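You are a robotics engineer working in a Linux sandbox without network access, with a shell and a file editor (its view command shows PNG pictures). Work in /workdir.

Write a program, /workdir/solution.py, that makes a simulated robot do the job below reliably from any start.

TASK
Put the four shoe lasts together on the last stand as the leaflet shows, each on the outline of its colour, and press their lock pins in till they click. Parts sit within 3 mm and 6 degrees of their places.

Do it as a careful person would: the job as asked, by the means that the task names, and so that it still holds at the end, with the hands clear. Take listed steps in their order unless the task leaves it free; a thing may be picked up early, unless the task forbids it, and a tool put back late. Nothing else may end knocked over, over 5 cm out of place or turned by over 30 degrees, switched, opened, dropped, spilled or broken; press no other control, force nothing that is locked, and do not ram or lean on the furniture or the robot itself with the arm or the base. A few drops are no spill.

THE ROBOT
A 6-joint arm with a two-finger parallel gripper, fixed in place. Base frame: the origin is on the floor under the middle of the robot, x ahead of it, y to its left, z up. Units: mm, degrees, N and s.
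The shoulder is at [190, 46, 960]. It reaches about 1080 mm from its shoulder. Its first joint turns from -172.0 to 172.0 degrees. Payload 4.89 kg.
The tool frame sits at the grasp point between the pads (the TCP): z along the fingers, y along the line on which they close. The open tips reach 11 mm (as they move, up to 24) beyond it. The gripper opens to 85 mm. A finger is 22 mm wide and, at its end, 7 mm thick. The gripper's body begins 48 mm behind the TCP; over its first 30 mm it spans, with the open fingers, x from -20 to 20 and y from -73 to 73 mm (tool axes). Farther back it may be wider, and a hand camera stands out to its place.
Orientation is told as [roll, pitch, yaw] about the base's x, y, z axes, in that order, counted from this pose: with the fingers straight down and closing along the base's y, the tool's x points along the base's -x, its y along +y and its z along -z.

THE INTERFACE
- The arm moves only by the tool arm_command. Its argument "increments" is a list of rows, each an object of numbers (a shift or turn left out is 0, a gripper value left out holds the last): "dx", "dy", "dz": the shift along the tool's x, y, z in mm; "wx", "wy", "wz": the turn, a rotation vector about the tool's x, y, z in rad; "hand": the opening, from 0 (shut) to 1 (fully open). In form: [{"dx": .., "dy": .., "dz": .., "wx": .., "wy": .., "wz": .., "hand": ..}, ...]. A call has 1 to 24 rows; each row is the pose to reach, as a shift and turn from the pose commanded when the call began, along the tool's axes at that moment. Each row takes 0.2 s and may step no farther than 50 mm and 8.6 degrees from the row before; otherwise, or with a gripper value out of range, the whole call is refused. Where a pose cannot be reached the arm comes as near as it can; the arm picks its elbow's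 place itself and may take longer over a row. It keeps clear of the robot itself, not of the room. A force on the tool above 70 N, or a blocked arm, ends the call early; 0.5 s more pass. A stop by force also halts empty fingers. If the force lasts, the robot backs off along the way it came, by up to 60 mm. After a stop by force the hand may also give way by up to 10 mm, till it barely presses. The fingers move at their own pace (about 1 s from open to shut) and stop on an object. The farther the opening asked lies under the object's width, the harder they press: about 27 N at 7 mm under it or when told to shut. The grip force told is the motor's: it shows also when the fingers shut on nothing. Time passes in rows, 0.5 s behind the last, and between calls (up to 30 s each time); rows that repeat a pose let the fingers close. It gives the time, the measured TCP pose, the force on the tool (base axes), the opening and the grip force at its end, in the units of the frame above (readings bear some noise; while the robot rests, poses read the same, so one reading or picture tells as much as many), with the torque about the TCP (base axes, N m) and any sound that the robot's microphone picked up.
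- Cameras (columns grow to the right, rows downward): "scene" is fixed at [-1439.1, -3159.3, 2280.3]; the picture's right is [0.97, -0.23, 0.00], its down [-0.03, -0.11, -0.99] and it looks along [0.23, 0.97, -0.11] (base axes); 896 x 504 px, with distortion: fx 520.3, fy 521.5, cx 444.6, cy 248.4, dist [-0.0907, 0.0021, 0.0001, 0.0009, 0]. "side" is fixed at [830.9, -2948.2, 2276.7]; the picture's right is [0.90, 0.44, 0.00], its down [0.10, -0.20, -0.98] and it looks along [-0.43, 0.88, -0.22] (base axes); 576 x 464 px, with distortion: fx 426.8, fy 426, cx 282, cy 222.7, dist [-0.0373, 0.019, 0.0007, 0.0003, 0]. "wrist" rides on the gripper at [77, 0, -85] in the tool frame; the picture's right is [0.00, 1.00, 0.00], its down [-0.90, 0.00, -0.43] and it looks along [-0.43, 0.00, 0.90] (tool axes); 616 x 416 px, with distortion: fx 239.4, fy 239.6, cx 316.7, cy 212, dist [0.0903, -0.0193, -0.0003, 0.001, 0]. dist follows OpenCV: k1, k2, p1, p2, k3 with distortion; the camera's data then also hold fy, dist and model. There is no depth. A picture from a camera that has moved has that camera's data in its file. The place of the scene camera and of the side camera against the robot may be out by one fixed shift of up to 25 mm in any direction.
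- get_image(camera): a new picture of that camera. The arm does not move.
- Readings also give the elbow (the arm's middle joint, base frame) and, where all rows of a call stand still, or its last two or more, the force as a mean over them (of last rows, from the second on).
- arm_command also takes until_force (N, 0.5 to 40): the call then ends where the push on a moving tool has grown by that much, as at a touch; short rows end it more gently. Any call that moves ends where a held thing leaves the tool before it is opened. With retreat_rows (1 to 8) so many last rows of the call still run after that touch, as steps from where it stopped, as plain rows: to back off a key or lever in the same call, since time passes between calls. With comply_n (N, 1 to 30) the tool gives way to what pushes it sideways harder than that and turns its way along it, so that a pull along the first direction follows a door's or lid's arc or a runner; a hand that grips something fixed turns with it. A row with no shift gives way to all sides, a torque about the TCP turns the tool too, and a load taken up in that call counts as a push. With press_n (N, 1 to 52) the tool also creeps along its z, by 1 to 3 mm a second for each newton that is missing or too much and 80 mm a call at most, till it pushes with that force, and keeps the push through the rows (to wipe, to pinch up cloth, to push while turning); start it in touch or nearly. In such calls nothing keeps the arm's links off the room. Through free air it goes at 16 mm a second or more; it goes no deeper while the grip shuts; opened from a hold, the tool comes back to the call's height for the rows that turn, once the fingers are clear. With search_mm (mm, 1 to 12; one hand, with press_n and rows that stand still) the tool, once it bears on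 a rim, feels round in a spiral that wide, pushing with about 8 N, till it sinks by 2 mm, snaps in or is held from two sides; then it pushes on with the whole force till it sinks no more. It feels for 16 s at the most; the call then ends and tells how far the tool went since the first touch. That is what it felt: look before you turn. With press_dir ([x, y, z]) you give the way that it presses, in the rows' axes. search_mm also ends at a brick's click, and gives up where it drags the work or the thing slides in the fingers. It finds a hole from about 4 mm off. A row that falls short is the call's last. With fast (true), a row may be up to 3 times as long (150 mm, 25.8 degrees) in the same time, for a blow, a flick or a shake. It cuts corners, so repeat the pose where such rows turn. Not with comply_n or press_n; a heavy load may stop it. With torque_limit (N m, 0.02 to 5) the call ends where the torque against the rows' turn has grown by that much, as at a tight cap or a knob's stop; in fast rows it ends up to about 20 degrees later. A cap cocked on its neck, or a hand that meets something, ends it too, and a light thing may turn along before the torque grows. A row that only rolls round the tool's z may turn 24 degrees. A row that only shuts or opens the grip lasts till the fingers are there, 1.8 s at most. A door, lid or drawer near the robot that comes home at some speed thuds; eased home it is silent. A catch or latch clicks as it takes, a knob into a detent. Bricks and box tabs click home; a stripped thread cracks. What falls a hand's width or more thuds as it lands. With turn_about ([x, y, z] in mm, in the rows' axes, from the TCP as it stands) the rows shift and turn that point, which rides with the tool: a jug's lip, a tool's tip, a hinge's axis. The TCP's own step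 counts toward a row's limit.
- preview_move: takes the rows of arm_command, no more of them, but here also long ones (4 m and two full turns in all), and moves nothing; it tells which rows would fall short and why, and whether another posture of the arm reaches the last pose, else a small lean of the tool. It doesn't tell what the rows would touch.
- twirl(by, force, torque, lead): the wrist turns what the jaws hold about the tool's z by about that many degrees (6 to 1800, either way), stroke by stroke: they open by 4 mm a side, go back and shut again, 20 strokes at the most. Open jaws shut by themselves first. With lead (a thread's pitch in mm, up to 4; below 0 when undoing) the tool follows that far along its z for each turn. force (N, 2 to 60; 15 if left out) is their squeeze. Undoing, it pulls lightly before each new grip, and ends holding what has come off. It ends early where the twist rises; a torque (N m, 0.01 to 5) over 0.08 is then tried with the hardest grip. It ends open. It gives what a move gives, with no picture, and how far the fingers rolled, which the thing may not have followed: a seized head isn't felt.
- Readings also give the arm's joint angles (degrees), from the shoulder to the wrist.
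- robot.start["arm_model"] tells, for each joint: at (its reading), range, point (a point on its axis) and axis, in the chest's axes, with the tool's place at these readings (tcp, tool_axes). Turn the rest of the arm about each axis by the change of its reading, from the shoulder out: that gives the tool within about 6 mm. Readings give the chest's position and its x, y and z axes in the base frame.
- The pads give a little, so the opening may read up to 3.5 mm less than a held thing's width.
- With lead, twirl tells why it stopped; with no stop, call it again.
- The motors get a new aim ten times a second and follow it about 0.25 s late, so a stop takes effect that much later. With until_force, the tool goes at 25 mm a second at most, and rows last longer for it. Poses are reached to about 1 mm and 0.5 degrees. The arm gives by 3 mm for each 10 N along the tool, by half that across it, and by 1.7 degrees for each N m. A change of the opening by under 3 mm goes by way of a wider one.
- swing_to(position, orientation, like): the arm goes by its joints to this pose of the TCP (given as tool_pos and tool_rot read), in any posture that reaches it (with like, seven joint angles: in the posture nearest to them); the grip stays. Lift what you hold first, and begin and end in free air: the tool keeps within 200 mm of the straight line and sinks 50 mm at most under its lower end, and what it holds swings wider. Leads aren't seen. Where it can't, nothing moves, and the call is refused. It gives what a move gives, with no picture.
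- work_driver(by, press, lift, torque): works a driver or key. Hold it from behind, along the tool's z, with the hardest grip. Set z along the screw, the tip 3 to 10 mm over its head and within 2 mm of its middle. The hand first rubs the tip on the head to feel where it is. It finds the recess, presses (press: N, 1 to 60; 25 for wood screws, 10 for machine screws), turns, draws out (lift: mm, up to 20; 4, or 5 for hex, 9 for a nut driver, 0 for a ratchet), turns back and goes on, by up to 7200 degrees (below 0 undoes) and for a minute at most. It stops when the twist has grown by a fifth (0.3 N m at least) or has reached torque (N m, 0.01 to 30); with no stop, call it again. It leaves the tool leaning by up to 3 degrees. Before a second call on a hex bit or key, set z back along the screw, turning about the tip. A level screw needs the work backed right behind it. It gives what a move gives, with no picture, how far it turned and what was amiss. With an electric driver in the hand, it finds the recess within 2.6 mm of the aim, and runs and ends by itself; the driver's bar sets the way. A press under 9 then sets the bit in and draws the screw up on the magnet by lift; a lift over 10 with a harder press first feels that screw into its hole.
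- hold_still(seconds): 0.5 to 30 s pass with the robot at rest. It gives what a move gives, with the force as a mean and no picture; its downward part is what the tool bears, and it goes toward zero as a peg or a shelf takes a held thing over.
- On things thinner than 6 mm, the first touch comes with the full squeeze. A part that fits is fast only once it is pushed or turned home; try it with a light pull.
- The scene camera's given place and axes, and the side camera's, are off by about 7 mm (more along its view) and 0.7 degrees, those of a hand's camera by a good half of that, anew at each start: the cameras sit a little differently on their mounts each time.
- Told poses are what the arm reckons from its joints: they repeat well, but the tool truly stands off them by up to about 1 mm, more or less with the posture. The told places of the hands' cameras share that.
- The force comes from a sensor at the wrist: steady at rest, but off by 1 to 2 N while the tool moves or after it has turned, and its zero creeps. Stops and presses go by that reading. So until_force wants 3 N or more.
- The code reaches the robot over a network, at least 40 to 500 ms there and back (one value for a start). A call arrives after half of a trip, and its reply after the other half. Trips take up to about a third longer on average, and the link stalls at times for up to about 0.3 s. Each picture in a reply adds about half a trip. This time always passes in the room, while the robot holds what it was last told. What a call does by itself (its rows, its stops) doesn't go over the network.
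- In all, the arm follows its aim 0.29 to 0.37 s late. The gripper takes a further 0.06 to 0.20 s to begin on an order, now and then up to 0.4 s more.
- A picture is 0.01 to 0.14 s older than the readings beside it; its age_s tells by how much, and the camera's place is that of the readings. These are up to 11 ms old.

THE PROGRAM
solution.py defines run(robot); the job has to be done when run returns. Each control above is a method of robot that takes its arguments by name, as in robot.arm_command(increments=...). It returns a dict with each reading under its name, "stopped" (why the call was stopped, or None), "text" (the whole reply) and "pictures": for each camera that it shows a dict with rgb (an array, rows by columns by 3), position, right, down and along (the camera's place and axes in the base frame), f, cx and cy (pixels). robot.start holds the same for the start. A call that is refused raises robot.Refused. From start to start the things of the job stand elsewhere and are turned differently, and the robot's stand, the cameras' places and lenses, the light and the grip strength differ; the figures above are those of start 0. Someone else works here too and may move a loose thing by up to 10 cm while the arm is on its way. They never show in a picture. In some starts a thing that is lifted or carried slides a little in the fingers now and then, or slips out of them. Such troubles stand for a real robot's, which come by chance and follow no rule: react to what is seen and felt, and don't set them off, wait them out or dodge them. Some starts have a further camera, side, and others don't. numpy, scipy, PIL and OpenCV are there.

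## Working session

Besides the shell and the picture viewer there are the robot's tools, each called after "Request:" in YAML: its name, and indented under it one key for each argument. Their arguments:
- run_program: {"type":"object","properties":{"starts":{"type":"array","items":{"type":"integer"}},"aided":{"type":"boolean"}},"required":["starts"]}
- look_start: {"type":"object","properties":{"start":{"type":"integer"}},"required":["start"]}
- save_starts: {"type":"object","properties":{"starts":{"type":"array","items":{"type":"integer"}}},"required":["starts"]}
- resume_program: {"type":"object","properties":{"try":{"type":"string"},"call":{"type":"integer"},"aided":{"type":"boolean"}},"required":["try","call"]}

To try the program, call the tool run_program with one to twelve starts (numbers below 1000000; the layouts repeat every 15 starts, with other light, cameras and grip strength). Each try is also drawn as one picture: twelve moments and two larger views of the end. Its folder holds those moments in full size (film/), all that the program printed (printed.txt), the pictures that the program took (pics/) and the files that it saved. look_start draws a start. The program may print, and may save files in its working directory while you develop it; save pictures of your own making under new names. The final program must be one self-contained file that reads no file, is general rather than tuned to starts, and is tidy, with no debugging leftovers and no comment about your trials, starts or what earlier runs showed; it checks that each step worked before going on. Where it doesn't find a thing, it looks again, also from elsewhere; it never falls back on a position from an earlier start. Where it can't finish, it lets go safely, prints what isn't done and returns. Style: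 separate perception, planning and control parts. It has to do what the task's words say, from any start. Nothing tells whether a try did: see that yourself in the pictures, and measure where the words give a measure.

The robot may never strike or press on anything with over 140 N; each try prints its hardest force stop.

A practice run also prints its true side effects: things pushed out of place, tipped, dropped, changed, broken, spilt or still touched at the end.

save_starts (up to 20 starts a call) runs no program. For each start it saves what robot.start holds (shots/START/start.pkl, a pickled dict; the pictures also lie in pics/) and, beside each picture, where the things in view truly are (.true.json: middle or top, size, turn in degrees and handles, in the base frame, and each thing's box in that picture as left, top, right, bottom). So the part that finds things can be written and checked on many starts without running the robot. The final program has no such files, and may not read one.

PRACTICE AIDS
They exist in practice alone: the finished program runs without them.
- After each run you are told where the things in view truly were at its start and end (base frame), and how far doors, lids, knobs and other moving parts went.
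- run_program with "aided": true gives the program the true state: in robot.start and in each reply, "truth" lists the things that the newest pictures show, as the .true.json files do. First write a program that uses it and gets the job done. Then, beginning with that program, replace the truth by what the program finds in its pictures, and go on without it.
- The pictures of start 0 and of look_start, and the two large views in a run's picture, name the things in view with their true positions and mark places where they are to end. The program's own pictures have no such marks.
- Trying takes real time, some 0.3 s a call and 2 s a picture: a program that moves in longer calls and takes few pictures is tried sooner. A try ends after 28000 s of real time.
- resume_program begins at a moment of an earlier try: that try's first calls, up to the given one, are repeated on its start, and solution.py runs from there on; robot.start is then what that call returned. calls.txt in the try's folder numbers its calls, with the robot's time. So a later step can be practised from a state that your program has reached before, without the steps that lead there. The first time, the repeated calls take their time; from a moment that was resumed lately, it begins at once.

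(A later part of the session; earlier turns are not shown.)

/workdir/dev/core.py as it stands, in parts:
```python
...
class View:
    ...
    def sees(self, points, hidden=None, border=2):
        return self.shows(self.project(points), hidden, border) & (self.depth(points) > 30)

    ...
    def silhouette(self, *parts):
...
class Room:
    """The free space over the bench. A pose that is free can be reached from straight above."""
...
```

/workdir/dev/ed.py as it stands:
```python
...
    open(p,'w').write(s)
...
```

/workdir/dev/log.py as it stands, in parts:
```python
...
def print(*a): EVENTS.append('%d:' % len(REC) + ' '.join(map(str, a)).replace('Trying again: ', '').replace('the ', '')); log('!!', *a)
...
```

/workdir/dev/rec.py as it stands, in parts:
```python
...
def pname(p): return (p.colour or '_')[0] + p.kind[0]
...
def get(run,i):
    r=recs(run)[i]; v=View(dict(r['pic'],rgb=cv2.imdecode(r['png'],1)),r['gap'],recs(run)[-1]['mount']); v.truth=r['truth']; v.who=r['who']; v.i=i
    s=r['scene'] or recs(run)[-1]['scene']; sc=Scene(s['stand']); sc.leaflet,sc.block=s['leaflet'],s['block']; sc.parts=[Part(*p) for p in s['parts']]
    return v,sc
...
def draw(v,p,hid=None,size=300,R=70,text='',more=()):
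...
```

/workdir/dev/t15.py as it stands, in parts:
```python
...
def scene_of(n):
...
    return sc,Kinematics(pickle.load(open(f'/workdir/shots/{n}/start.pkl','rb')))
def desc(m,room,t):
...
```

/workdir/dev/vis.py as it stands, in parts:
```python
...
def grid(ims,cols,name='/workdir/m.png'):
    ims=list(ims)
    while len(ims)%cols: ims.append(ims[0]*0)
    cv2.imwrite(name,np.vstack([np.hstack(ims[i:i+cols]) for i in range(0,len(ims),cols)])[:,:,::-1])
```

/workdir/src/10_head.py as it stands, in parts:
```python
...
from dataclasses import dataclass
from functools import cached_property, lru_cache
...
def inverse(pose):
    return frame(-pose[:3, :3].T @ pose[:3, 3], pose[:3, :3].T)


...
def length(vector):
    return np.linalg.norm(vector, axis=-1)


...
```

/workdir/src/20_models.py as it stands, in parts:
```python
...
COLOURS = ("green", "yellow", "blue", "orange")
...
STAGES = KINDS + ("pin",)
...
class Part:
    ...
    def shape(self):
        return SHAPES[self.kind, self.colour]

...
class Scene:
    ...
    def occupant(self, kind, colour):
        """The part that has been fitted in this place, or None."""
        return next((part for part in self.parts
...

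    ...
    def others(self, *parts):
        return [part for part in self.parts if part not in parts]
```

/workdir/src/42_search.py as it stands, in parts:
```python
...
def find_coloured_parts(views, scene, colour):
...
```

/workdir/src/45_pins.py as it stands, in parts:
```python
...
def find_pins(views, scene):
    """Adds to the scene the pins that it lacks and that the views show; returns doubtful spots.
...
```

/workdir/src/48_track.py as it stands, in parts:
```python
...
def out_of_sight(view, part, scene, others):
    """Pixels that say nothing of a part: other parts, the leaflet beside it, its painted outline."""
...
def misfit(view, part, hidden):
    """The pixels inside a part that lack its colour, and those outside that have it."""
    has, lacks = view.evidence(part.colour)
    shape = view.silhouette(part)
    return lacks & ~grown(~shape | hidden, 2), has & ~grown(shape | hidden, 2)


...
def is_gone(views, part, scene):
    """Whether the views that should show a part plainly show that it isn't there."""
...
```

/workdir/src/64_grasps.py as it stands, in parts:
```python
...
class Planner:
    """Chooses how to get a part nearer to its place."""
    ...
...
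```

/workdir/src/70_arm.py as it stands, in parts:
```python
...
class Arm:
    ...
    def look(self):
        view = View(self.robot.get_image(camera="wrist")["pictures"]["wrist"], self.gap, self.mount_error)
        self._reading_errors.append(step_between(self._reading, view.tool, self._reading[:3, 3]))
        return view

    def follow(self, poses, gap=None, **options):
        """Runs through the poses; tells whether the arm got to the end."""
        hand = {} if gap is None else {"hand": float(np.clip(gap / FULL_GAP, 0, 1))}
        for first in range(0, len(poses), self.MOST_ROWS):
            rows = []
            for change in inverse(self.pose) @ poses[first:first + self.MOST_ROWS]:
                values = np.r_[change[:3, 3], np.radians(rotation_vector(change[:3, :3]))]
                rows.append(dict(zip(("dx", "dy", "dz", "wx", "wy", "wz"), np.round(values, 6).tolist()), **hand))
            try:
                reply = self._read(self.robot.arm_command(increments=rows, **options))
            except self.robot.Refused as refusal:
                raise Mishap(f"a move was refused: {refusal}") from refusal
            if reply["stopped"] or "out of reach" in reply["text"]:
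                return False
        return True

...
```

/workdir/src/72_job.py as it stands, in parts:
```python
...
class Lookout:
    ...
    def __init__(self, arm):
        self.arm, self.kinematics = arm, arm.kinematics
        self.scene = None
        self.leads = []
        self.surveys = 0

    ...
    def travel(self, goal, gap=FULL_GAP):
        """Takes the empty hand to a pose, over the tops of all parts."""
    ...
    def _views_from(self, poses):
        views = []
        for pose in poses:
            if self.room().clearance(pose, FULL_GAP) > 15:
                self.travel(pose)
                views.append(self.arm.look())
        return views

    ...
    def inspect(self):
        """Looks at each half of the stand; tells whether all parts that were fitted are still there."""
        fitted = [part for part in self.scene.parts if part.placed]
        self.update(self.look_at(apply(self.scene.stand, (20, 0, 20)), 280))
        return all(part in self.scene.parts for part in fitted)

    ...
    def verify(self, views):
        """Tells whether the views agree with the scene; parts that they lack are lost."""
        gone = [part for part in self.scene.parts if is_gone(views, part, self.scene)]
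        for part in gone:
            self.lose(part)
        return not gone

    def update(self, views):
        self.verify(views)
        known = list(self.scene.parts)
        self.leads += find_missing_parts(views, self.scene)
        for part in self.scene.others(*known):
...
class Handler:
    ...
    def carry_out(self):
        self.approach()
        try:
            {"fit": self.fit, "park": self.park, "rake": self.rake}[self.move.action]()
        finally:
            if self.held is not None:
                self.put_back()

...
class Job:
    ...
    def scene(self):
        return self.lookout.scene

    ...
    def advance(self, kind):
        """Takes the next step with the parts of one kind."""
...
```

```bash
def run(robot):
    job = Job(robot)
    try:
        job.work()
        print("Done: four lasts are together on their outlines, and their pins have clicked.")
    except (CannotFinish, Mishap) as reason:
        left = ", ".join(f"{colour} {kind}" for kind, colour in job.open_places())
        print(f"Not done, as {reason}. Still to be fitted: {left}.")
    job.stand_clear()
E
python - <<'E'
import re
def edit(p,*pairs):
    s=open(p).read()
    for a,b in pairs:
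        assert s.count(a)==1,(p,a,s.count(a)); s=s.replace(a,b)
    open(p,'w').write(s)
open('dev/ed.py','w').write('''def edit(p,*pairs):
    p='/workdir/'+p; s=open(p).read()
    for a,b in pairs:
        assert s.count(a)==1,(p,a,s.count(a)); s=s.replace(a,b)
    open(p,'w').write(s)
def between(p,a,b,new):
    p='/workdir/'+p; s=open(p).read(); i=s.index(a); j=len(s) if b is None else s.index(b,i)
    open(p,'w').write(s[:i]+new+s[j:])
''')
exec(open('dev/ed.py').read())
edit('src/10_head.py',("import itertools\n","import itertools\nfrom collections import defaultdict\n"),("ConvexHull, cKDTree","ConvexHull"))
edit('src/20_models.py',('KINDS = ("heel", "forepart", "instep")\n','KINDS = ("heel", "forepart", "instep")\nSTAGES = KINDS + ("pin",)\n'),
("\nFULL_GAP = 85.0","ENTRY = {\"heel\": 8.0, \"forepart\": 68.0, \"instep\": 46.0, \"pin\": PIN_SHANK}  # length of the guided way\n\nFULL_GAP = 85.0"),
("""    placed: bool = False

""","""    placed: bool = False  # it is on the guided way into its place
    home: bool = False  # it has been felt or heard to reach the end of that way

    @property
    def name(self):
        return f"{self.colour or 'lock'} {self.kind}"

"""),
("pose, self.placed)","pose, self.placed, self.home)"),
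)
between('src/20_models.py',"    def part(self, kind","    @property\n    def pins",'''    def nearest_colour(self, part):
        """The last to which a part belongs or, for a pin, to which it is nearest."""
        return part.colour or min(COLOURS, key=lambda colour: abs(self.local(part.centre)[1] - PLACE_Y[colour]))

    def nearest_place(self, part):
        return self.place(part.kind, self.nearest_colour(part))

    def part(self, kind, colour):
        return next((part for part in self.parts if (part.kind, part.colour) == (kind, colour)), None)

    def occupant(self, kind, colour):
        """The part that has been fitted in this place, or None."""
        return next((part for part in self.parts
                     if part.placed and part.kind == kind and self.nearest_colour(part) == colour), None)

    def awaits(self, kind, colour):
        """Whether a place is empty and all that has to go before it in its last is there."""
        before = STAGES[:STAGES.index(kind)]
        return self.occupant(kind, colour) is None and all(self.occupant(other, colour) for other in before)

    @property
    def complete(self):
        return len(self.parts) == len(STAGES) * len(COLOURS)

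''')
between('src/38_bench.py',"def find_leaflet","def find_block",'''def find_leaflet(view, scene, least=0.45):
    """The leaflet's pose behind the stand, or None where it matches less than this."""
    points, weights = leaflet_template()
    dimmest = view.rgb.min(2)
    darkness = cv2.blur((dimmest < 0.5 * np.percentile(dimmest, 85)).astype(np.float32), (5, 5))
    best, score = np.array([-250.0, 0.0, 0.0]), 0.0
    for span, step in (((120, 300, 30), 12.0), ((12, 12, 6), 3.0), ((3, 3, 1.5), 1.0)):
        places = box_points(best[:2] - span[:2], best[:2] + span[:2], step)
        places = np.c_[places, np.full(len(places), BENCH_BOX[1][2])]
        for yaw in np.arange(best[2] - span[2], best[2] + span[2] + 0.1, step / 2):
            pixels = view.project(apply(scene.stand, places[:, None] + points @ rotation(z=yaw).T))
            scores = (sample(darkness, pixels) * view.shows(pixels)) @ weights
            if scores.max() > score:
                best, score = np.r_[places[scores.argmax(), :2], yaw], scores.max()
    if score < least:
        return None
    return scene.stand @ frame((*best[:2], BENCH_BOX[1][2]), rotation(z=best[2]))


''')
edit('src/42_search.py',('''    """Adds to the scene those parts of a colour that it lacks and that the views show."""''','''    """Adds to the scene the parts of a colour that it lacks and that the views show; returns doubtful spots."""'''),
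("        else:\n            return\n","        else:\n            return [point for point, _ in blots]\n    return []\n"))
edit('src/45_pins.py',("    global DEBUG; DEBUG = -np.sort(-score[peaks])\n",""),("(score > 0.05)","(score > 0.12)"))
between('src/45_pins.py',"def find_pins",None,'''def find_pins(views, scene):
    """Adds to the scene the pins that it lacks and that the views show; returns doubtful spots.

    A standing pin is known from afar; any other only from close by, seen from several sides.
    """
    doubtful = []
    for height, likeness in ((PIN_LENGTH - 1, rim_likeness), (PIN_RADIUS, knot_likeness)):
        if len(scene.pins) == len(COLOURS):
            return []
        hidden = [pin_screening(view, scene, scene.parts) for view in views]
        fits, doubtful = [], pin_spots(views, hidden, scene, height, likeness)[:8 - len(scene.pins)]
        for spot in doubtful:
            chosen = best_views(views, spot, 5)
            close = sum(length(view.eye - spot) < 310 for view in chosen) > 1
            stances = [STANDING] if chosen else []
            stances += [FALLEN, LEANING] if close else []
            masks = [hidden[views.index(view)] for view in chosen]
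            for stance in stances:
                pin, score = identify_pin(chosen, masks, spot, scene, stance)
                if score > (0.36 if stance is STANDING else 0.55):
                    fits.append((pin, score))
        for pin, _ in sorted(fits, key=lambda fit: -fit[1]):
            if len(scene.pins) < len(COLOURS) and all(length(pin.centre - other.centre) > 22 for other in scene.pins):
                scene.parts.append(pin)
    return [spot for spot in doubtful if all(length(spot - pin.centre) > 30 for pin in scene.pins)]


''')
edit('src/48_track.py',("""        seen, score = fit
        wrong = -20 * score if part.kind == "pin" else np.count_nonzero(misfit(view, seen, hidden)) / 25
        return wrong + part.offset(seen.pose) / 6
""","""        return np.count_nonzero(misfit(view, fit[0], hidden)) / 25 + part.offset(fit[0].pose) / 6
"""),("""    if score < 0.3:
        return None
""","""    if score < 0.3:
        return None if is_gone([view], part, scene) else part
"""))
s=open('src/48_track.py').read().rstrip('\n')+'''


def find_in_place(views, scene, kind, colour):
    """A part that has slid into its place by itself, where the views show one there; else None."""
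    place = scene.place(kind, colour)
    part = Part(kind, None if kind == "pin" else colour, place)
    views = best_views(views, part.centre, 4)
    if len(views) < 2:
        return None
    if kind == "pin":
        pin, score = refit(views, part, scene, scene.pins, IN_ITS_HOLE)
        return pin if score > 0.45 and len(scene.pins) < len(COLOURS) else None
    telling = [~(view.hand | paint(view, scene, colour) | screening(view, part, scene.parts)) for view in views]

    def support(guess):
        shown = [mask & ~grown(~view.silhouette(guess), 1) for view, mask in zip(views, telling)]
        has, lacks = np.sum([np.count_nonzero(view.evidence(colour) & mask, axis=(1, 2))
                             for view, mask in zip(views, shown)], axis=0)
        return has - 15 * lacks

    best = max((part.at(shifted(place, height * UP)) for height in np.arange(0, ENTRY[kind] - 4, 3)), key=support)
    return best if support(best) > 60 else None


def find_missing_parts(views, scene):
    """Adds to the scene all parts that it lacks and that the views show; returns doubtful spots."""
    known = list(scene.parts)
    doubtful = [spot for colour in COLOURS for spot in find_coloured_parts(views, scene, colour)]
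    for kind, colour in itertools.product(STAGES, COLOURS):
        if scene.awaits(kind, colour):
            part = scene.part(kind, colour) or find_in_place(views, scene, kind, colour)
            if part is not None and part not in known:
                place = scene.place(kind, colour)
                height = part.pose[2, 3] - place[2, 3]
                if height < ENTRY[kind] - 4 and part.offset(shifted(place, height * UP)) < 5:
                    covered = any(scene.occupant(later, colour) for later in STAGES[STAGES.index(kind) + 1:])
                    part.pose, part.placed, part.home = shifted(place, max(height, 0) * UP), True, covered
                scene.parts = scene.others(part) + [part]
    return doubtful + find_pins(views, scene)


'''
s=s.replace("# in the tool's axes\n","# in the tool's axes\nIN_ITS_HOLE = np.array([1, 1, 2, 0.3, 0.3, 1])\n")
open('src/48_track.py','w').write(s)
edit('src/64_grasps.py',
('''for turn in range(0, 180, 15)]}''','''for turn in range(0, 180, 15)]
    + [Hold(level_axis(turn), (0, 0, 7), 3, 4, False) for turn in range(0, 180, 15)]}'''),
('"pin": PIN_SHANK - 1}\nENTRY = {"heel": 8.0, "forepart": 68.0, "instep": 46.0, "pin": PIN_SHANK}  # length of the guided way\n','"pin": 13.0}  # the fingers stay above this'+"\n"),
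("15 < high - low","7 < high - low"),
("""kinematics):
        self.scene, self.kinematics = scene, kinematics
""",'''kinematics, spoiled_grasps):
        self.scene, self.kinematics, self.spoiled_grasps = scene, kinematics, spoiled_grasps

    def next_move(self, kind):
        """The best move for any loose part of a kind: fitting it if that can be done; or None."""
        empty = [colour for colour in COLOURS if self.scene.occupant(kind, colour) is None]

        def place_for(part):
            places = [self.scene.place(kind, colour) for colour in empty if part.colour in (colour, None)]
            return min(places, key=lambda place: length(place[:3, 3] - part.centre))

        jobs = [(part, place_for(part)) for part in self.scene.parts if part.kind == kind and not part.placed]
        for moves in ((self.fitting(*job) for job in jobs),
                      (self.parking(other) for job in jobs for other in self._in_the_way(*job)),
                      (self.parking(part) for part, _ in jobs if not self._is_handy(part)),
                      (self.raking(part) for part, _ in jobs),
                      (self.clearing(*job) for job in jobs),
                      (self.parking(part) for part, _ in jobs)):
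            best = min(filter(None, moves), key=lambda move: move.cost, default=None)
            if best is not None:
                return best
        return None

    def _in_the_way(self, part, place):
        """The loose parts that lie where this one has to go."""
        way = Obstacle(shifted(place, (ENTRY[part.kind] + 30) * UP), part.shape.hull)
        return [other for other in self.scene.others(part)
                if not other.placed and way.distances(other.points).min() < 3]

    def _is_handy(self, part):
        """Whether a part stands upright, within easy reach and with room all round it."""
        spot = np.r_[part.centre[:2], self.scene.ground(part.centre)]
        return tilt_of(part.pose) < 3 and self._within_reach(spot) and self._space_at(spot[None], part)[0] > 70

    def _within_reach(self, spots):
        return np.abs(length((spots - self.kinematics.base)[..., :2]) - 665) < 185

    def _space_at(self, spots, part):
        obstacles = Room(self.scene, self.kinematics, [part]).obstacles
        return np.min([thing.distances(spots) for thing in obstacles if thing.high[2] > spots[0, 2] + 5], 0)
'''),
("def _grasps(self, part, spoiled)","def _grasps(self, part)"),
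("""sum(1.5 for other in spoiled if np.allclose(other.pose[:3, :3], grasp.pose[:3, :3], atol=0.1))""","""sum(1.0 for other in self.spoiled_grasps[part.name]
                              if np.allclose(other.pose[:3, :3], grasp.pose[:3, :3], atol=0.3))"""),
("goals_for, spoiled):","goals_for):"),("self._grasps(part, spoiled)","self._grasps(part)"),
('''colour, spoiled=()):
        """The best move straight into the part's place in a last, or None."""
        place = self.scene.place(part.kind, colour)
        turns = range(0, 360, 45) if part.kind == "pin" else (0,)
''','''place):
        """The best move straight into the part's place, or None. A pin is let go a little above it."""
        ways = list(itertools.product((4, 10), range(0, 360, 45))) if part.kind == "pin" else [(0, 0)]
'''),
("[(place @ frame(axes=rotation(z=turn)), (grasp.lean / 20) ** 2) for turn in turns]","[(place @ frame(lift * UP, rotation(z=turn)), (grasp.lean / 20) ** 2 + lift / 5)\n                    for lift, turn in ways]"),
('return self._best("fit", part, goals_for, spoiled)','return None if self._in_the_way(part, place) else self._best("fit", part, goals_for)'),
("""        reach = length((lattice - self.kinematics.base)[:, :2])
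        spots = lattice[within(self.scene.local(lattice), BENCH_BOX, -75) & (480 < reach) & (reach < 850)]
        obstacles = Room(self.scene, self.kinematics, [part]).obstacles
        space = np.min([thing.distances(spots) for thing in obstacles if thing.high[2] > spots[0, 2] + 5], 0)
""","""        spots = lattice[within(self.scene.local(lattice), BENCH_BOX, -75) & self._within_reach(lattice)]
"""),("np.minimum(space, 110)","np.minimum(self._space_at(spots, part), 110)"),
("def parking(self, part, spoiled=())","def parking(self, part)"),('"park", part, goals_for, spoiled)','"park", part, goals_for)'),
("def clearing(self, part, colour)","def clearing(self, part, place)"),("part.at(self.scene.place(part.kind, colour))","part.at(place)"),
("    return rests\n",'''    nearest_upright = rotation(*(max(LEANS) * unit(np.cross(back, UP)))) @ back
    if not rests and len(shape.fallen_ways) == 1 and angle_between(shape.settled(nearest_upright), UP) < 10:
        return [(nearest_upright, 20 + angle_between(nearest_upright, UP) / 3)]
    return rests
'''))
edit('dev/log.py',("self, lo, m: log","self, lo, m, sh: log"),("def _look(self):\n    r = self.robot.get_image(camera=\"wrist\"); pic","class _Rb:\n    def __init__(s, r): s.get_image = lambda **k: r\n_oldlook = Arm.look\ndef _look(self):\n    r = self.robot.get_image(camera=\"wrist\"); pic"),
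("    return View(pic, self.pose, self.gap, self.mount_error)","    rb, self.robot = self.robot, _Rb(r); v = _oldlook(self); self.robot = rb; return v"),
("' '.join(map(str, a)))","' '.join(map(str, a)).replace('Trying again: ', '').replace('the ', ''))"),
("_run = run\n","_wrap(Job, 'press', lambda r, t, self, p, f: log('PRESS', pname(p), f, '%.1f' % r))\n_wrap(Arm, 'feel_in', lambda r, t, self: print('feel'))\n_run = run\n"),("e[:18]","e[:26]"),("[-300:]","[-400:]"))
E
cat dev/t15.py; python -m pyflakes --version
```

```text
from data import *
import sys
L=pickle.load(open('layouts.pk','rb'))
def scene_of(n):
    l=L[n]; sc=Scene(levelled(l['stand'])); sc.leaflet=l['leaflet']; sc.block=l['block']; sc.parts=[Part(k,c,p) for k,c,p,t in l['parts']]
    return sc,Kinematics(pickle.load(open(f'/workdir/shots/{n}/start.pkl','rb')))
def desc(m,room,t):
    g=m.grasp; tool=m.part.pose@g.pose; load=apply(inverse(g.pose),m.part.shape.hull)
    t1=time.time(); r=room.route(tool,shifted(m.goal@g.pose,UP*((ENTRY[m.part.kind] if (m.action=='fit') else 0)+20)),g.width,load)
    s='%s%s:%s c%.0f'%((m.part.colour or ' ')[0],m.part.kind[0],m.action,m.cost)
    if g.lean>1: s+=' l%d'%g.lean
    ax=abs(wrapped(2*(heading(g.pose[:3,1])-(0 if m.part.kind=='heel' else 90))))/2
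    if ax>1 and m.part.kind!='pin': s+=' ax%d'%ax
    if m.gap-g.width<14: s+=' op%d'%(m.gap-g.width)
    if r is None: s+=' NOROUTE'
    elif len(r)>3: s+=' via'
    if time.time()-t>2: s+=' %.0f+%.0fs'%(t1-t,time.time()-t1)
    return s if len(s)>9 or m.cost>4 else ''
if __name__=='__main__':
  for n in map(int,sys.argv[1:]):
    sc,kin=scene_of(n); pl=Planner(sc,kin); out=[]; T=time.time()
    for kind in KINDS+('pin',):
        todo=list(COLOURS)
        for it in range(9):
            if not todo: break
            t=time.time(); jobs=[(sc.part(kind,c),c) for c in todo] if kind!='pin' else [(p,todo[0]) for p in sc.pins if not p.placed]
            ms=[(m,c) for p,c in jobs if (m:=pl.fitting(p,c))]
            if not ms: ms=[(m,c) for p,c in jobs if (m:=pl.parking(p))]
            if not ms: ms=[(m,c) for p,c in jobs if (m:=pl.raking(p))]
            if not ms: ms=[(m,c) for p,c in jobs if (m:=pl.clearing(p,c))]
            if not ms: out.append('STUCK %s %s'%(kind,[(c,round(length((p.centre-kin.base)[:2]))) for p,c in jobs])); break
            m,c=min(ms,key=lambda x:x[0].cost); out.append(desc(m,Room(sc,kin,[m.part]),t))
            m.part.pose=m.goal; m.part.placed=(m.action=='fit')
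            if (m.action=='fit'): todo.remove(c)
    print(n,'%.0fs'%(time.time()-T),' | '.join(filter(None,out)),flush=True)
python3.13: No module named pyflakes
```

```bash
cd /workdir; python - <<'E'
exec(open('dev/ed.py').read())
edit('src/64_grasps.py',("not rests and len(shape.fallen_ways) == 1 and","not rests and"))
edit('src/48_track.py',("find_coloured_parts(views, scene, colour)]\n","find_coloured_parts(views, scene, colour)]\n    doubtful += find_pins(views, scene)\n"),("return doubtful + find_pins(views, scene)","return doubtful"))
edit('src/70_arm.py',("inverse(self.pose) @ poses[first","inverse(poses[first - 1] if first else self.pose) @ poses[first"))
edit('src/10_head.py',("from dataclasses","from contextlib import suppress\nfrom dataclasses"))
edit('src/72_job.py',("""                self.travel(pose)
                views.append(self.arm.look())
""","""                with suppress(Mishap):
                    self.travel(pose)
                    views.append(self.arm.look())
"""),("        self.leads = []\n        self.surveys","        self.leads = []  # places where missing parts may be\n        self.alarms = []  # places where a part seemed to be gone\n        self.surveys"),
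('''parts that they lack are lost."""
        gone = [part for part in self.scene.parts if is_gone(views, part, self.scene)]
        for part in gone:
''','''parts that they lack are lost.

        A part that twice turned up again where it seemed to be gone is not doubted further.
        """
        gone = [part for part in self.scene.parts
                if sum(length(part.centre - alarm) < 4 for alarm in self.alarms) < 2
                and is_gone(views, part, self.scene)]
        for part in gone:
            self.alarms.append(part.centre)
'''),("Looks at each half of the stand;","Looks at the stand;"))
between('dev/t15.py',"    sc,kin=scene_of(n); pl=",None,'''    sc,kin=scene_of(n); pl=Planner(sc,kin,defaultdict(list)); out=[]; T=time.time()
    for kind in STAGES:
        for it in range(9):
            if all(sc.occupant(kind,c) for c in COLOURS): break
            t=time.time(); m=pl.next_move(kind)
            if not m: out.append('STUCK %s'%kind); break
            out.append(desc(m,Room(sc,kin,[m.part]),t))
            m.part.pose=m.goal; m.part.placed=(m.action=='fit')
    print(n,'%.0fs'%(time.time()-T),' | '.join(filter(None,out)),flush=True)
''')
E
./build.sh dev/log.py; cd dev; export OMP_NUM_THREADS=1; (python t15.py 0 1 2 3 4 5 6 7 > /tmp/a & python t15.py 8 9 10 11 12 13 14 > /tmp/b; wait; cat /tmp/a /tmp/b)
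```

```text
0 8s oi:park c9 l19 ax90
1 6s  p:fit c2 l9
2 6s yf:rake c-5 l14 ax88 op0
3 7s bi:fit c2 l9
4 7s oh:fit c1 l9 | yf:park c10 l38 | yi:park c2 | oi:park c16 l37 ax36
5 7s 
6 7s gf:fit c4 op10 | bf:park c6 l29
7 7s yh:fit c6 l29 | yi:park c9 l38
8 8s yi:park c12 l29 ax63
9 6s oi:fit c3 l9
10 7s yh:fit c6 l29 | yi:park c11 l38 | oi:park c12 l45
11 7s yh:fit c3 l19 | gf:fit c3 op6 | yi:fit c3 l9 | bi:fit c3 l9 | oi:park c10 l38
12 6s gf:rake c-6 l39 ax85 op0
13 7s yh:fit c2 l9 |  p:park c2 | yf:fit c3 l9 | gi:park c10 l19 ax63 | oi:park c12 l29 ax36
14 6s gf:fit c1 l9 | oi:fit c9 l29
```

Request:
run_program:
  starts: [105,101,103,107]
  aided: true

```text
start 105: the program ran to its end; ended at 977 s after 488 calls; force stops 0; side effects: none; picture: runs/014_start105/film.png
truly, at the start (base frame, mm): green last heel middle [884.0, 290.0, 774.0], turned 178.0 degrees; green last forepart middle [594.0, -535.0, 751.0], turned 121.0 degrees; green instep block middle [805.0, 155.0, 763.0], turned -59.0 degrees; yellow last heel middle [799.0, -341.0, 774.0], turned 138.0 degrees; yellow last forepart middle [681.0, 216.0, 751.0], turned -90.0 degrees; yellow instep block middle [519.0, -346.0, 763.0], turned -148.0 degrees; blue last heel middle [510.0, 345.0, 774.0], turned 143.0 degrees; blue last forepart middle [739.0, -486.0, 751.0], turned -19.0 degrees; blue instep block middle [777.0, 247.0, 763.0], turned -16.0 degrees; orange last heel middle [604.0, -350.0, 774.0], turned 100.0 degrees; orange last forepart middle [535.0, 168.0, 751.0], turned -173.0 degrees; orange instep block middle [919.0, -505.0, 763.0], turned -118.0 degrees; lock pin middle [819.0, -49.0, 755.0], turned -109.0 degrees; lock pin middle [693.0, -274.0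, 755.0], turned -80.0 degrees; lock pin middle [801.0, -168.0, 755.0], turned 163.0 degrees; lock pin middle [574.0, -435.0, 755.0], turned -104.0 degrees
truly, at the end (base frame, mm): green last heel middle [735.0, 47.0, 786.0], turned -180.0 degrees; green last forepart middle [671.0, 47.0, 763.0], turned 180.0 degrees; green instep block middle [685.0, 47.0, 797.0], turned -179.0 degrees; yellow last heel middle [736.0, -41.0, 786.0], turned 180.0 degrees; yellow last forepart middle [669.0, -41.0, 763.0], turned 180.0 degrees; yellow instep block middle [683.0, -40.0, 797.0], turned 179.0 degrees; blue last heel middle [737.0, -129.0, 786.0], turned 180.0 degrees; blue last forepart middle [666.0, -128.0, 763.0], turned 180.0 degrees; blue instep block middle [681.0, -128.0, 797.0], turned 180.0 degrees; orange last heel middle [738.0, -217.0, 786.0], turned 180.0 degrees; orange last forepart middle [663.0, -217.0, 763.0], turned 180.0 degrees; orange instep block middle [679.0, -217.0, 797.0], turned -180.0 degrees; lock pin middle [732.0, -41.0, 815.0], turned -109.0 degrees; lock pin middle [732.0, 47.0, 815.0], turned 3.0 degrees; lock pin middle [732.0, -129.0, 815.0], turned 169.0 degrees; lock pin middle [732.0, -217.0, 815.0], turned -100.0 degrees
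placed 16 clicks 4 looks 144 t 977.4 cpu 85 | 69:lose of TRUE-me [-21.8 |69:orange forepart slipped|107:lose oi TRUE-me [ 80.2|107:orange instep slipped |113:slid oi [ 2.1  0.5 -4.|130:lose _p TRUE-me [ -4.1|130:lock pin is not as it |144:Done: four lasts are t

start 101: the program ran to its end; ended at 958 s after 411 calls; force stops 0; side effects: none; picture: runs/014_start101/film.png
truly, at the start (base frame, mm): green last heel middle [915.0, 131.0, 774.0], turned -64.0 degrees; green last forepart middle [907.0, -126.0, 751.0], turned 77.0 degrees; green instep block middle [657.0, 30.0, 763.0], turned -37.0 degrees; yellow last heel middle [909.0, -445.0, 774.0], turned 112.0 degrees; yellow last forepart middle [641.0, 322.0, 751.0], turned -151.0 degrees; yellow instep block middle [756.0, -590.0, 763.0], turned 173.0 degrees; blue last heel middle [888.0, 54.0, 774.0], turned -69.0 degrees; blue last forepart middle [702.0, -463.0, 751.0], turned 150.0 degrees; blue instep block middle [938.0, 226.0, 763.0], turned -97.0 degrees; orange last heel middle [828.0, -423.0, 774.0], turned 13.0 degrees; orange last forepart middle [739.0, 171.0, 751.0], turned -153.0 degrees; orange instep block middle [961.0, -563.0, 763.0], turned -47.0 degrees; lock pin middle [613.0, 144.0, 755.0], turned 26.0 degrees; lock pin middle [578.0, 71.0, 755.0], turned -159.0 degrees; lock pin middle [736.0, -350.0, 755.0], turned -178.0 degrees; lock pin middle [655.0, -185.0, 755.0], turned -31.0 degrees
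truly, at the end (base frame, mm): green last heel middle [835.0, -3.0, 786.0], turned -180.0 degrees; green last forepart middle [772.0, -3.0, 763.0], turned 180.0 degrees; green instep block middle [786.0, -3.0, 797.0], turned -180.0 degrees; yellow last heel middle [836.0, -91.0, 786.0], turned 180.0 degrees; yellow last forepart middle [769.0, -91.0, 763.0], turned 180.0 degrees; yellow instep block middle [784.0, -91.0, 797.0], turned 180.0 degrees; blue last heel middle [837.0, -178.0, 786.0], turned -180.0 degrees; blue last forepart middle [766.0, -179.0, 763.0], turned -180.0 degrees; blue instep block middle [781.0, -179.0, 797.0], turned -180.0 degrees; orange last heel middle [838.0, -267.0, 786.0], turned -179.0 degrees; orange last forepart middle [762.0, -267.0, 763.0], turned -180.0 degrees; orange instep block middle [780.0, -267.0, 797.0], turned -180.0 degrees; lock pin middle [832.0, -3.0, 815.0], turned -19.0 degrees; lock pin middle [832.0, -91.0, 815.0], turned -91.0 degrees; lock pin middle [832.0, -267.0, 815.0], turned -177.0 degrees; lock pin middle [832.0, -178.0, 815.0], turned -39.0 degrees
placed 16 clicks 4 looks 107 t 957.5 cpu 34 | 46:slid bf [-0.1 -0.1  0.8|84:feel|92:lose _p TRUE-me [-0.3  |92:grip on lock pin is not|107:Done: four lasts are t

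start 103: the program ran to its end; ended at 996 s after 494 calls; force stops 0; side effects: none; picture: runs/014_start103/film.png
truly, at the start (base frame, mm): green last heel middle [800.0, 421.0, 774.0], turned 101.0 degrees; green last forepart middle [613.0, -270.0, 751.0], turned 112.0 degrees; green instep block middle [1016.0, 195.0, 763.0], turned -73.0 degrees; yellow last heel middle [953.0, -289.0, 774.0], turned 56.0 degrees; yellow last forepart middle [930.0, 385.0, 751.0], turned 176.0 degrees; yellow instep block middle [805.0, -351.0, 763.0], turned 89.0 degrees; blue last heel middle [815.0, 167.0, 774.0], turned -163.0 degrees; blue last forepart middle [656.0, -469.0, 751.0], turned 154.0 degrees; blue instep block middle [926.0, -19.0, 763.0], turned 121.0 degrees; orange last heel middle [593.0, -373.0, 774.0], turned 68.0 degrees; orange last forepart middle [652.0, 164.0, 751.0], turned 44.0 degrees; orange instep block middle [912.0, -507.0, 763.0], turned 98.0 degrees; lock pin middle [799.0, 248.0, 755.0], turned -99.0 degrees; lock pin middle [753.0, 168.0, 755.0], turned -24.0 degrees; lock pin middle [563.0, -160.0, 755.0], turned 79.0 degrees; pin block middle [620.0, -85.0, 749.0], turned -90.0 degrees
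truly, at the end (base frame, mm): green last heel middle [835.0, 47.0, 786.0], turned 180.0 degrees; green last forepart middle [772.0, 47.0, 763.0], turned -180.0 degrees; green instep block middle [785.0, 47.0, 797.0], turned -180.0 degrees; yellow last heel middle [836.0, -41.0, 786.0], turned 180.0 degrees; yellow last forepart middle [768.0, -41.0, 763.0], turned 180.0 degrees; yellow instep block middle [784.0, -41.0, 797.0], turned 180.0 degrees; blue last heel middle [837.0, -129.0, 786.0], turned -180.0 degrees; blue last forepart middle [766.0, -129.0, 763.0], turned -180.0 degrees; blue instep block middle [781.0, -129.0, 797.0], turned -180.0 degrees; orange last heel middle [838.0, -217.0, 786.0], turned 180.0 degrees; orange last forepart middle [763.0, -217.0, 763.0], turned 180.0 degrees; orange instep block middle [779.0, -217.0, 797.0], turned -180.0 degrees; lock pin middle [832.0, -129.0, 815.0], turned -144.0 degrees; lock pin middle [832.0, 47.0, 815.0], turned -21.0 degrees; lock pin middle [832.0, -217.0, 815.0], turned -35.0 degrees; lock pin middle [832.0, -41.0, 815.0], turned 46.0 degrees
placed 16 clicks 4 looks 128 t 996.2 cpu 45 | 31:lose yh TRUE-me [-0.1 -|31:something has been move|35:lose yh TRUE-me [-0.1 -|35:something has been move|84:slid gi [ 2.5 -0.1 -3.9|106:lose _p TRUE-me [-0.7 |106:grip on lock pin is no|117:lose _p TRUE-me [-16.6|128:Done: four lasts are t

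start 107: the program ran to its end; ended at 897 s after 453 calls; force stops 0; side effects: none; picture: runs/014_start107/film.png
truly, at the start (base frame, mm): green last heel middle [885.0, -8.0, 774.0], turned -32.0 degrees; green last forepart middle [620.0, -387.0, 751.0], turned -9.0 degrees; green instep block middle [583.0, 298.0, 763.0], turned 159.0 degrees; yellow last heel middle [740.0, -374.0, 774.0], turned 165.0 degrees; yellow last forepart middle [973.0, 200.0, 751.0], turned -76.0 degrees; yellow instep block middle [876.0, -203.0, 763.0], turned 106.0 degrees; blue last heel middle [817.0, 225.0, 774.0], turned 72.0 degrees; blue last forepart middle [570.0, -539.0, 751.0], turned 151.0 degrees; blue instep block middle [704.0, 264.0, 763.0], turned 77.0 degrees; orange last heel middle [851.0, -117.0, 774.0], turned 13.0 degrees; orange last forepart middle [627.0, 104.0, 751.0], turned -16.0 degrees; orange instep block middle [725.0, -634.0, 763.0], turned -67.0 degrees; lock pin middle [520.0, -164.0, 755.0], turned -179.0 degrees
truly, at the end (base frame, mm): green last heel middle [785.0, -3.0, 786.0], turned 180.0 degrees; green last forepart middle [721.0, -3.0, 763.0], turned 180.0 degrees; green instep block middle [730.0, 11.0, 797.0], turned 147.0 degrees; yellow last heel middle [786.0, -91.0, 786.0], turned -180.0 degrees; yellow last forepart middle [718.0, -91.0, 763.0], turned -180.0 degrees; yellow instep block middle [734.0, -90.0, 797.0], turned 180.0 degrees; blue last heel middle [787.0, -179.0, 786.0], turned -180.0 degrees; blue last forepart middle [716.0, -179.0, 763.0], turned 180.0 degrees; blue instep block middle [731.0, -179.0, 797.0], turned 179.0 degrees; orange last heel middle [788.0, -267.0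, 786.0], turned 180.0 degrees; orange last forepart middle [713.0, -267.0, 763.0], turned 179.0 degrees; orange instep block middle [730.0, -267.0, 797.0], turned 180.0 degrees; lock pin middle [782.0, -3.0, 815.0], turned -46.0 degrees; lock pin middle [782.0, -91.0, 815.0], turned 179.0 degrees; lock pin middle [782.0, -179.0, 815.0], turned -180.0 degrees; lock pin middle [782.0, -267.0, 815.0], turned -173.0 degrees
placed 16 clicks 4 looks 116 t 897.3 cpu 31 | 33:slid oh [-0.1  0.5 -3.2|52:slid gf [ 3.8  1.2 11.9|52:lose gf TRUE-me [ 49.2 |52:green forepart cannot b|61:lose yf TRUE-me [117.6 |79:lose yi TRUE-me [  14. |79:yellow instep slipped o|84:lose bi TRUE-me [  7.6 |84:blue instep slipped out|90:slid oi [ 1.5  0.1 -0. |91:slid oi [ 1.6 -0.1 -0. |116:Done: four lasts are t
```

```bash
cd /workdir; cat > dev/sh.sh <<'E'
#!/bin/bash
# sh.sh RUN PATTERN BEFORE COUNT [NTH]
f=$(ls -d /workdir/runs/*start$1 | tail -1)/log.txt; n=$(grep -n -- "$2" $f | sed -n "${5:-1}p" | cut -d: -f1)
sed -n "$((n-$3)),+$4p" $f | sed -E 's/the force on the tool changed/F/; s/<carry_out[a-z_<]*//; s/<advance[a-z_<]*//; s/ +/ /g; s/\[ /[/g; s/(short \[[^ ]+ [^ ]+ [^ ]+)[^]]*/\1/' | cut -c1-170
E
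chmod +x dev/sh.sh; dev/sh.sh 107 "MOVE fit gi" 0 26; grep -n "LOOK.*inspect" runs/014_start107/log.txt | awk '{printf "%s ",$3}'
```

```text
MOVE fit gi [170.8 -427.5 2.9] tilt 0 cost 0.8 lean 0 width 38.4 gap 60 axis [0. -1. 0.] tip [17. -0.1 2. ]
 travel<approach t475 [172.4 -428.4 98.6] short [-0.8 0.6 0.8] F [-1.2 0.3 0.1] gap 85.2 0.0 
 LOOK 72 approach
 refit approach gi score 1.00 [0.2 0.2 -0. -0. 0. 0.4] TRUE-me [0.8 -0.4 -0.3] yaw 0 tilt 0/0
 grip<approach t476 [172.4 -428.3 98.7] short [0. -0.1 0.1] F [-1.5 0.2 0. ] gap 61.2 0.0 
 approach t479 [171.5 -428. 58.4] short [-0.1 -0. 0.6] F [0. 0.1 0.4] gap 60.8 0.0 
 approach t482 [171.1 -427.6 18.4] short [0.3 -0.4 -0.4] F [0. 0.3 -0.1] gap 60.8 0.1 
 lower<approach t483 [171. -427.6 12.8] short [0.4 -0.4 0.] F [0. -0.2 -0.1] gap 60.8 0.0 
 grip<grip<fit t485 [170.6 -427.8 12.7] short [0.4 0.2 -0.1] F [-0.2 0. -0.4] gap 37.2 30.4 
 LOOK 73 grip<fit
 refit grip<fit gi score 0.98 [0.4 0.2 -0.3 0.3 0.3 -0.1] TRUE-me [0.3 -0.6 -0.1] yaw 0 tilt 0/0
 carry<carry_over<fit t489 [76.5 -132.4 112.1] short [0.2 0.5 -0.9] F [1.1 -0.1 -0.9] gap 24.0 30.7 
 LOOK 74 check_hold<carry_over<fit
 refit in_hand<check_hold<carry_over gi score 0.01 [1.1 2.5 -0. -0. -0. -0.1] TRUE-me [-3.7 11. -35.5] yaw -34 tilt 0/0
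 enter<fit t491 [17. -131.2 109.8] short [-0.3 -0.7 0.8] F [0.8 -0.8 -1. ] gap 24.0 30.9 
 lower<enter<fit t493 [16.6 -132.2 97.2] short [0.1 0.3 0.2] F [-0.4 0.2 0.1] gap 24.0 31.0 
 lower<enter<fit t495 [16.7 -131.8 85.8] short [-0. -0.1 -0.2] F [-0.9 0.1 -0.3] gap 24.0 30.6 
 LOOK 75 check_hold<enter<fit
 refit in_hand<check_hold<enter gi score 0.04 [0.1 0.2 -0. 0. -0. -0. ] TRUE-me [-2.1 13.1 -36.1] yaw -34 tilt 0/0
 lower<set_down<fit t497 [17. -131.9 82.7] short [-0.1 0.1 38.2] F [-0.9 -0.3 0.2] gap 24.0 30.2 row 4: F 
 grip<release<fit t499 [17. -131.9 82.7] short [0. 0. 0.] F [-0.2 -0.5 0. ] gap 56.8 0.0 
 withdraw<release<fit t500 [16.9 -131.9 162.4] short [0.1 -0. -0.3] F [0. 0.3 -0.4] gap 56.8 0.1 
 LOOK 76 fit
 travel<press t503 [11.6 -131.2 152.1] short [0.4 -0.8 -0.] F [-0.5 -0.3 0.2] gap 0.0 20.0 
 grip<press<press_home t504 [11.6 -131.2 152.2] short [-0. -0. 0.1] F [-0.2 -0.3 0.1] gap 0.0 19.6 
 press<press_home t505 [12.4 -132.6 152. ] short [-0.4 0.6 -0.1] F [0.2 -0.3 -0.2] gap 0.0 20.0 
 lower<press t509 [12. -131.6 91.4] short [-0. -0.3 5.8] F [-2.9 0.9 12.7] gap 0.0 21.0 
36 37 38 69 70 71 102 103 104 113 114 115 
```

```bash
cd /workdir/dev; export OMP_NUM_THREADS=1; cat > t26.py <<'E'
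from rec import *
run=sys.argv[1]; nm=sys.argv[2]; ims=[]
for i in map(int,sys.argv[3:]):
    v,sc=get(run,i); p=min([q for q in sc.parts if pname(q)==nm],key=lambda q:length(q.centre-v.tool[:3,3])); o=sc.others(p)
    hid=out_of_sight(v,p,sc,[q for q in o if q.colour!=p.colour]); t=''
    if p.kind!='pin':
        lack=misfit(v,p,hid)[0]; v.rgb=v.rgb.copy(); v.rgb[lack]=(255,0,0); t='%.3f sh %.2f'%(lack.sum()/max((v.silhouette(p)&~hid).sum(),1),v.sees(p.points,hid).mean())
    ims.append(draw(v,p,out_of_sight(v,p,sc,o),text=t,size=250,R=70 if p.kind!='pin' else 35))
grid(ims,6)
E
python t26.py 107 gi 73 74 75 76 102 103 104 113 114 115; cp ../m.png ../m2.png; python t26.py 103 yh 30 34;  ../dev/sh.sh 101 "grip on" 9 9; ../dev/sh.sh 103 "grip on" 9 9; ../dev/sh.sh 105 "not as it" 5 5
```

```text
 refit approach _p score 0.96 [-0.9 0.2 -0. -0. 0. -0. ] TRUE-me [-0.3 0.3 -0.7] yaw -0 tilt 0/0
 grip<approach t732 [236.8 -205.1 119.2] short [0.1 -0.1 0.] F [-0.7 -0.5 -0.2] gap 39.8 0.1 
 approach t734 [236.4 -206.3 79.1] short [0.2 0.4 0.2] F [0.3 -0.3 -0.3] gap 39.8 0.1 
 approach t737 [237.4 -205.3 39.8] short [-0.8 -0.6 -0.1] F [-0.9 0.3 0.1] gap 39.8 0.0 
 lower<approach t739 [236.5 -206.3 33.7] short [0.1 0.4 -0.2] F [0.3 -0.4 -0.1] gap 39.8 0.0 
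 grip<grip<fit t741 [236.4 -206.3 33.7] short [0.1 0. 0.] F [0.6 -0.1 0.2] gap 0.0 24.1 
 grip<grip<fit t743 [236.4 -206.3 33.7] short [-0. -0. 0.] F [0.5 -0.1 0.3] gap 40.2 0.1 
 withdraw<abandon<grip t745 [236.2 -206.4 113.9] short [0.2 0.1 0.2] F [0.5 0. -0.3] gap 40.2 0.1 
!! lose _p TRUE-me [-0.3 0.3 -0.7] yaw -0 tilt 0/0
!! Trying again: the grip on the lock pin is not as planned.
 refit approach _p score 0.99 [-0. -0.1 0. 0. -0. -0. ] TRUE-me [-0.7 -0.3 -1.5] yaw 0 tilt 0/0
 grip<approach t733 [251.1 74.7 119.6] short [0.1 0.1 0.1] F [0.1 1.5 -0.6] gap 40.3 0.1 
 approach t736 [251. 75.9 78.5] short [0.1 -0.5 -0.6] F [0.3 0.3 0.3] gap 40.3 0.1 
 approach t738 [250.8 75.1 40.1] short [0.3 0.3 0.] F [-0.6 -0.5 -0.6] gap 40.3 0.0 
 lower<approach t740 [250.7 75.1 34.4] short [0.4 0.3 0.3] F [0.7 0.6 -0.2] gap 40.3 0.1 
 grip<grip<fit t741 [251.5 75.7 34.5] short [-0.8 -0.6 0.1] F [0. 0.4 -0.5] gap 0.0 16.0 
 grip<grip<fit t743 [251.5 75.7 34.6] short [-0. -0. 0.1] F [0.3 0. -0.4] gap 40.0 0.1 
 withdraw<abandon<grip t744 [251.7 75.6 114.3] short [-0.2 0.1 -0.3] F [0.7 0.4 -0.2] gap 40.0 0.1 
!! lose _p TRUE-me [-0.7 -0.3 -1.5] yaw 0 tilt 0/0
!! Trying again: the grip on the lock pin is not as planned.
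MOVE park _p [18.5 181.9 13.8] tilt 147 cost 20.3 lean 109 width 24.9 gap 40 axis [0.3 -1. -0. ] tip [-1.6 -0.4 26.6]
 travel<approach t860 [24.6 196. 113.7] short [0.4 0.1 0.4] F [3.9 -0.8 -4.7] gap 85.2 0.0 
 LOOK 129 approach
 refit approach _p score 0.31 [-0. 2.6 -0. 0. 0. -8.1] TRUE-me [-4.6 -13.1 -16.9] yaw 0 tilt 35/147
!! lose _p TRUE-me [-4.1 -10.6 -17. ] yaw 0 tilt 35/147
!! Trying again: the lock pin is not as it was.
```

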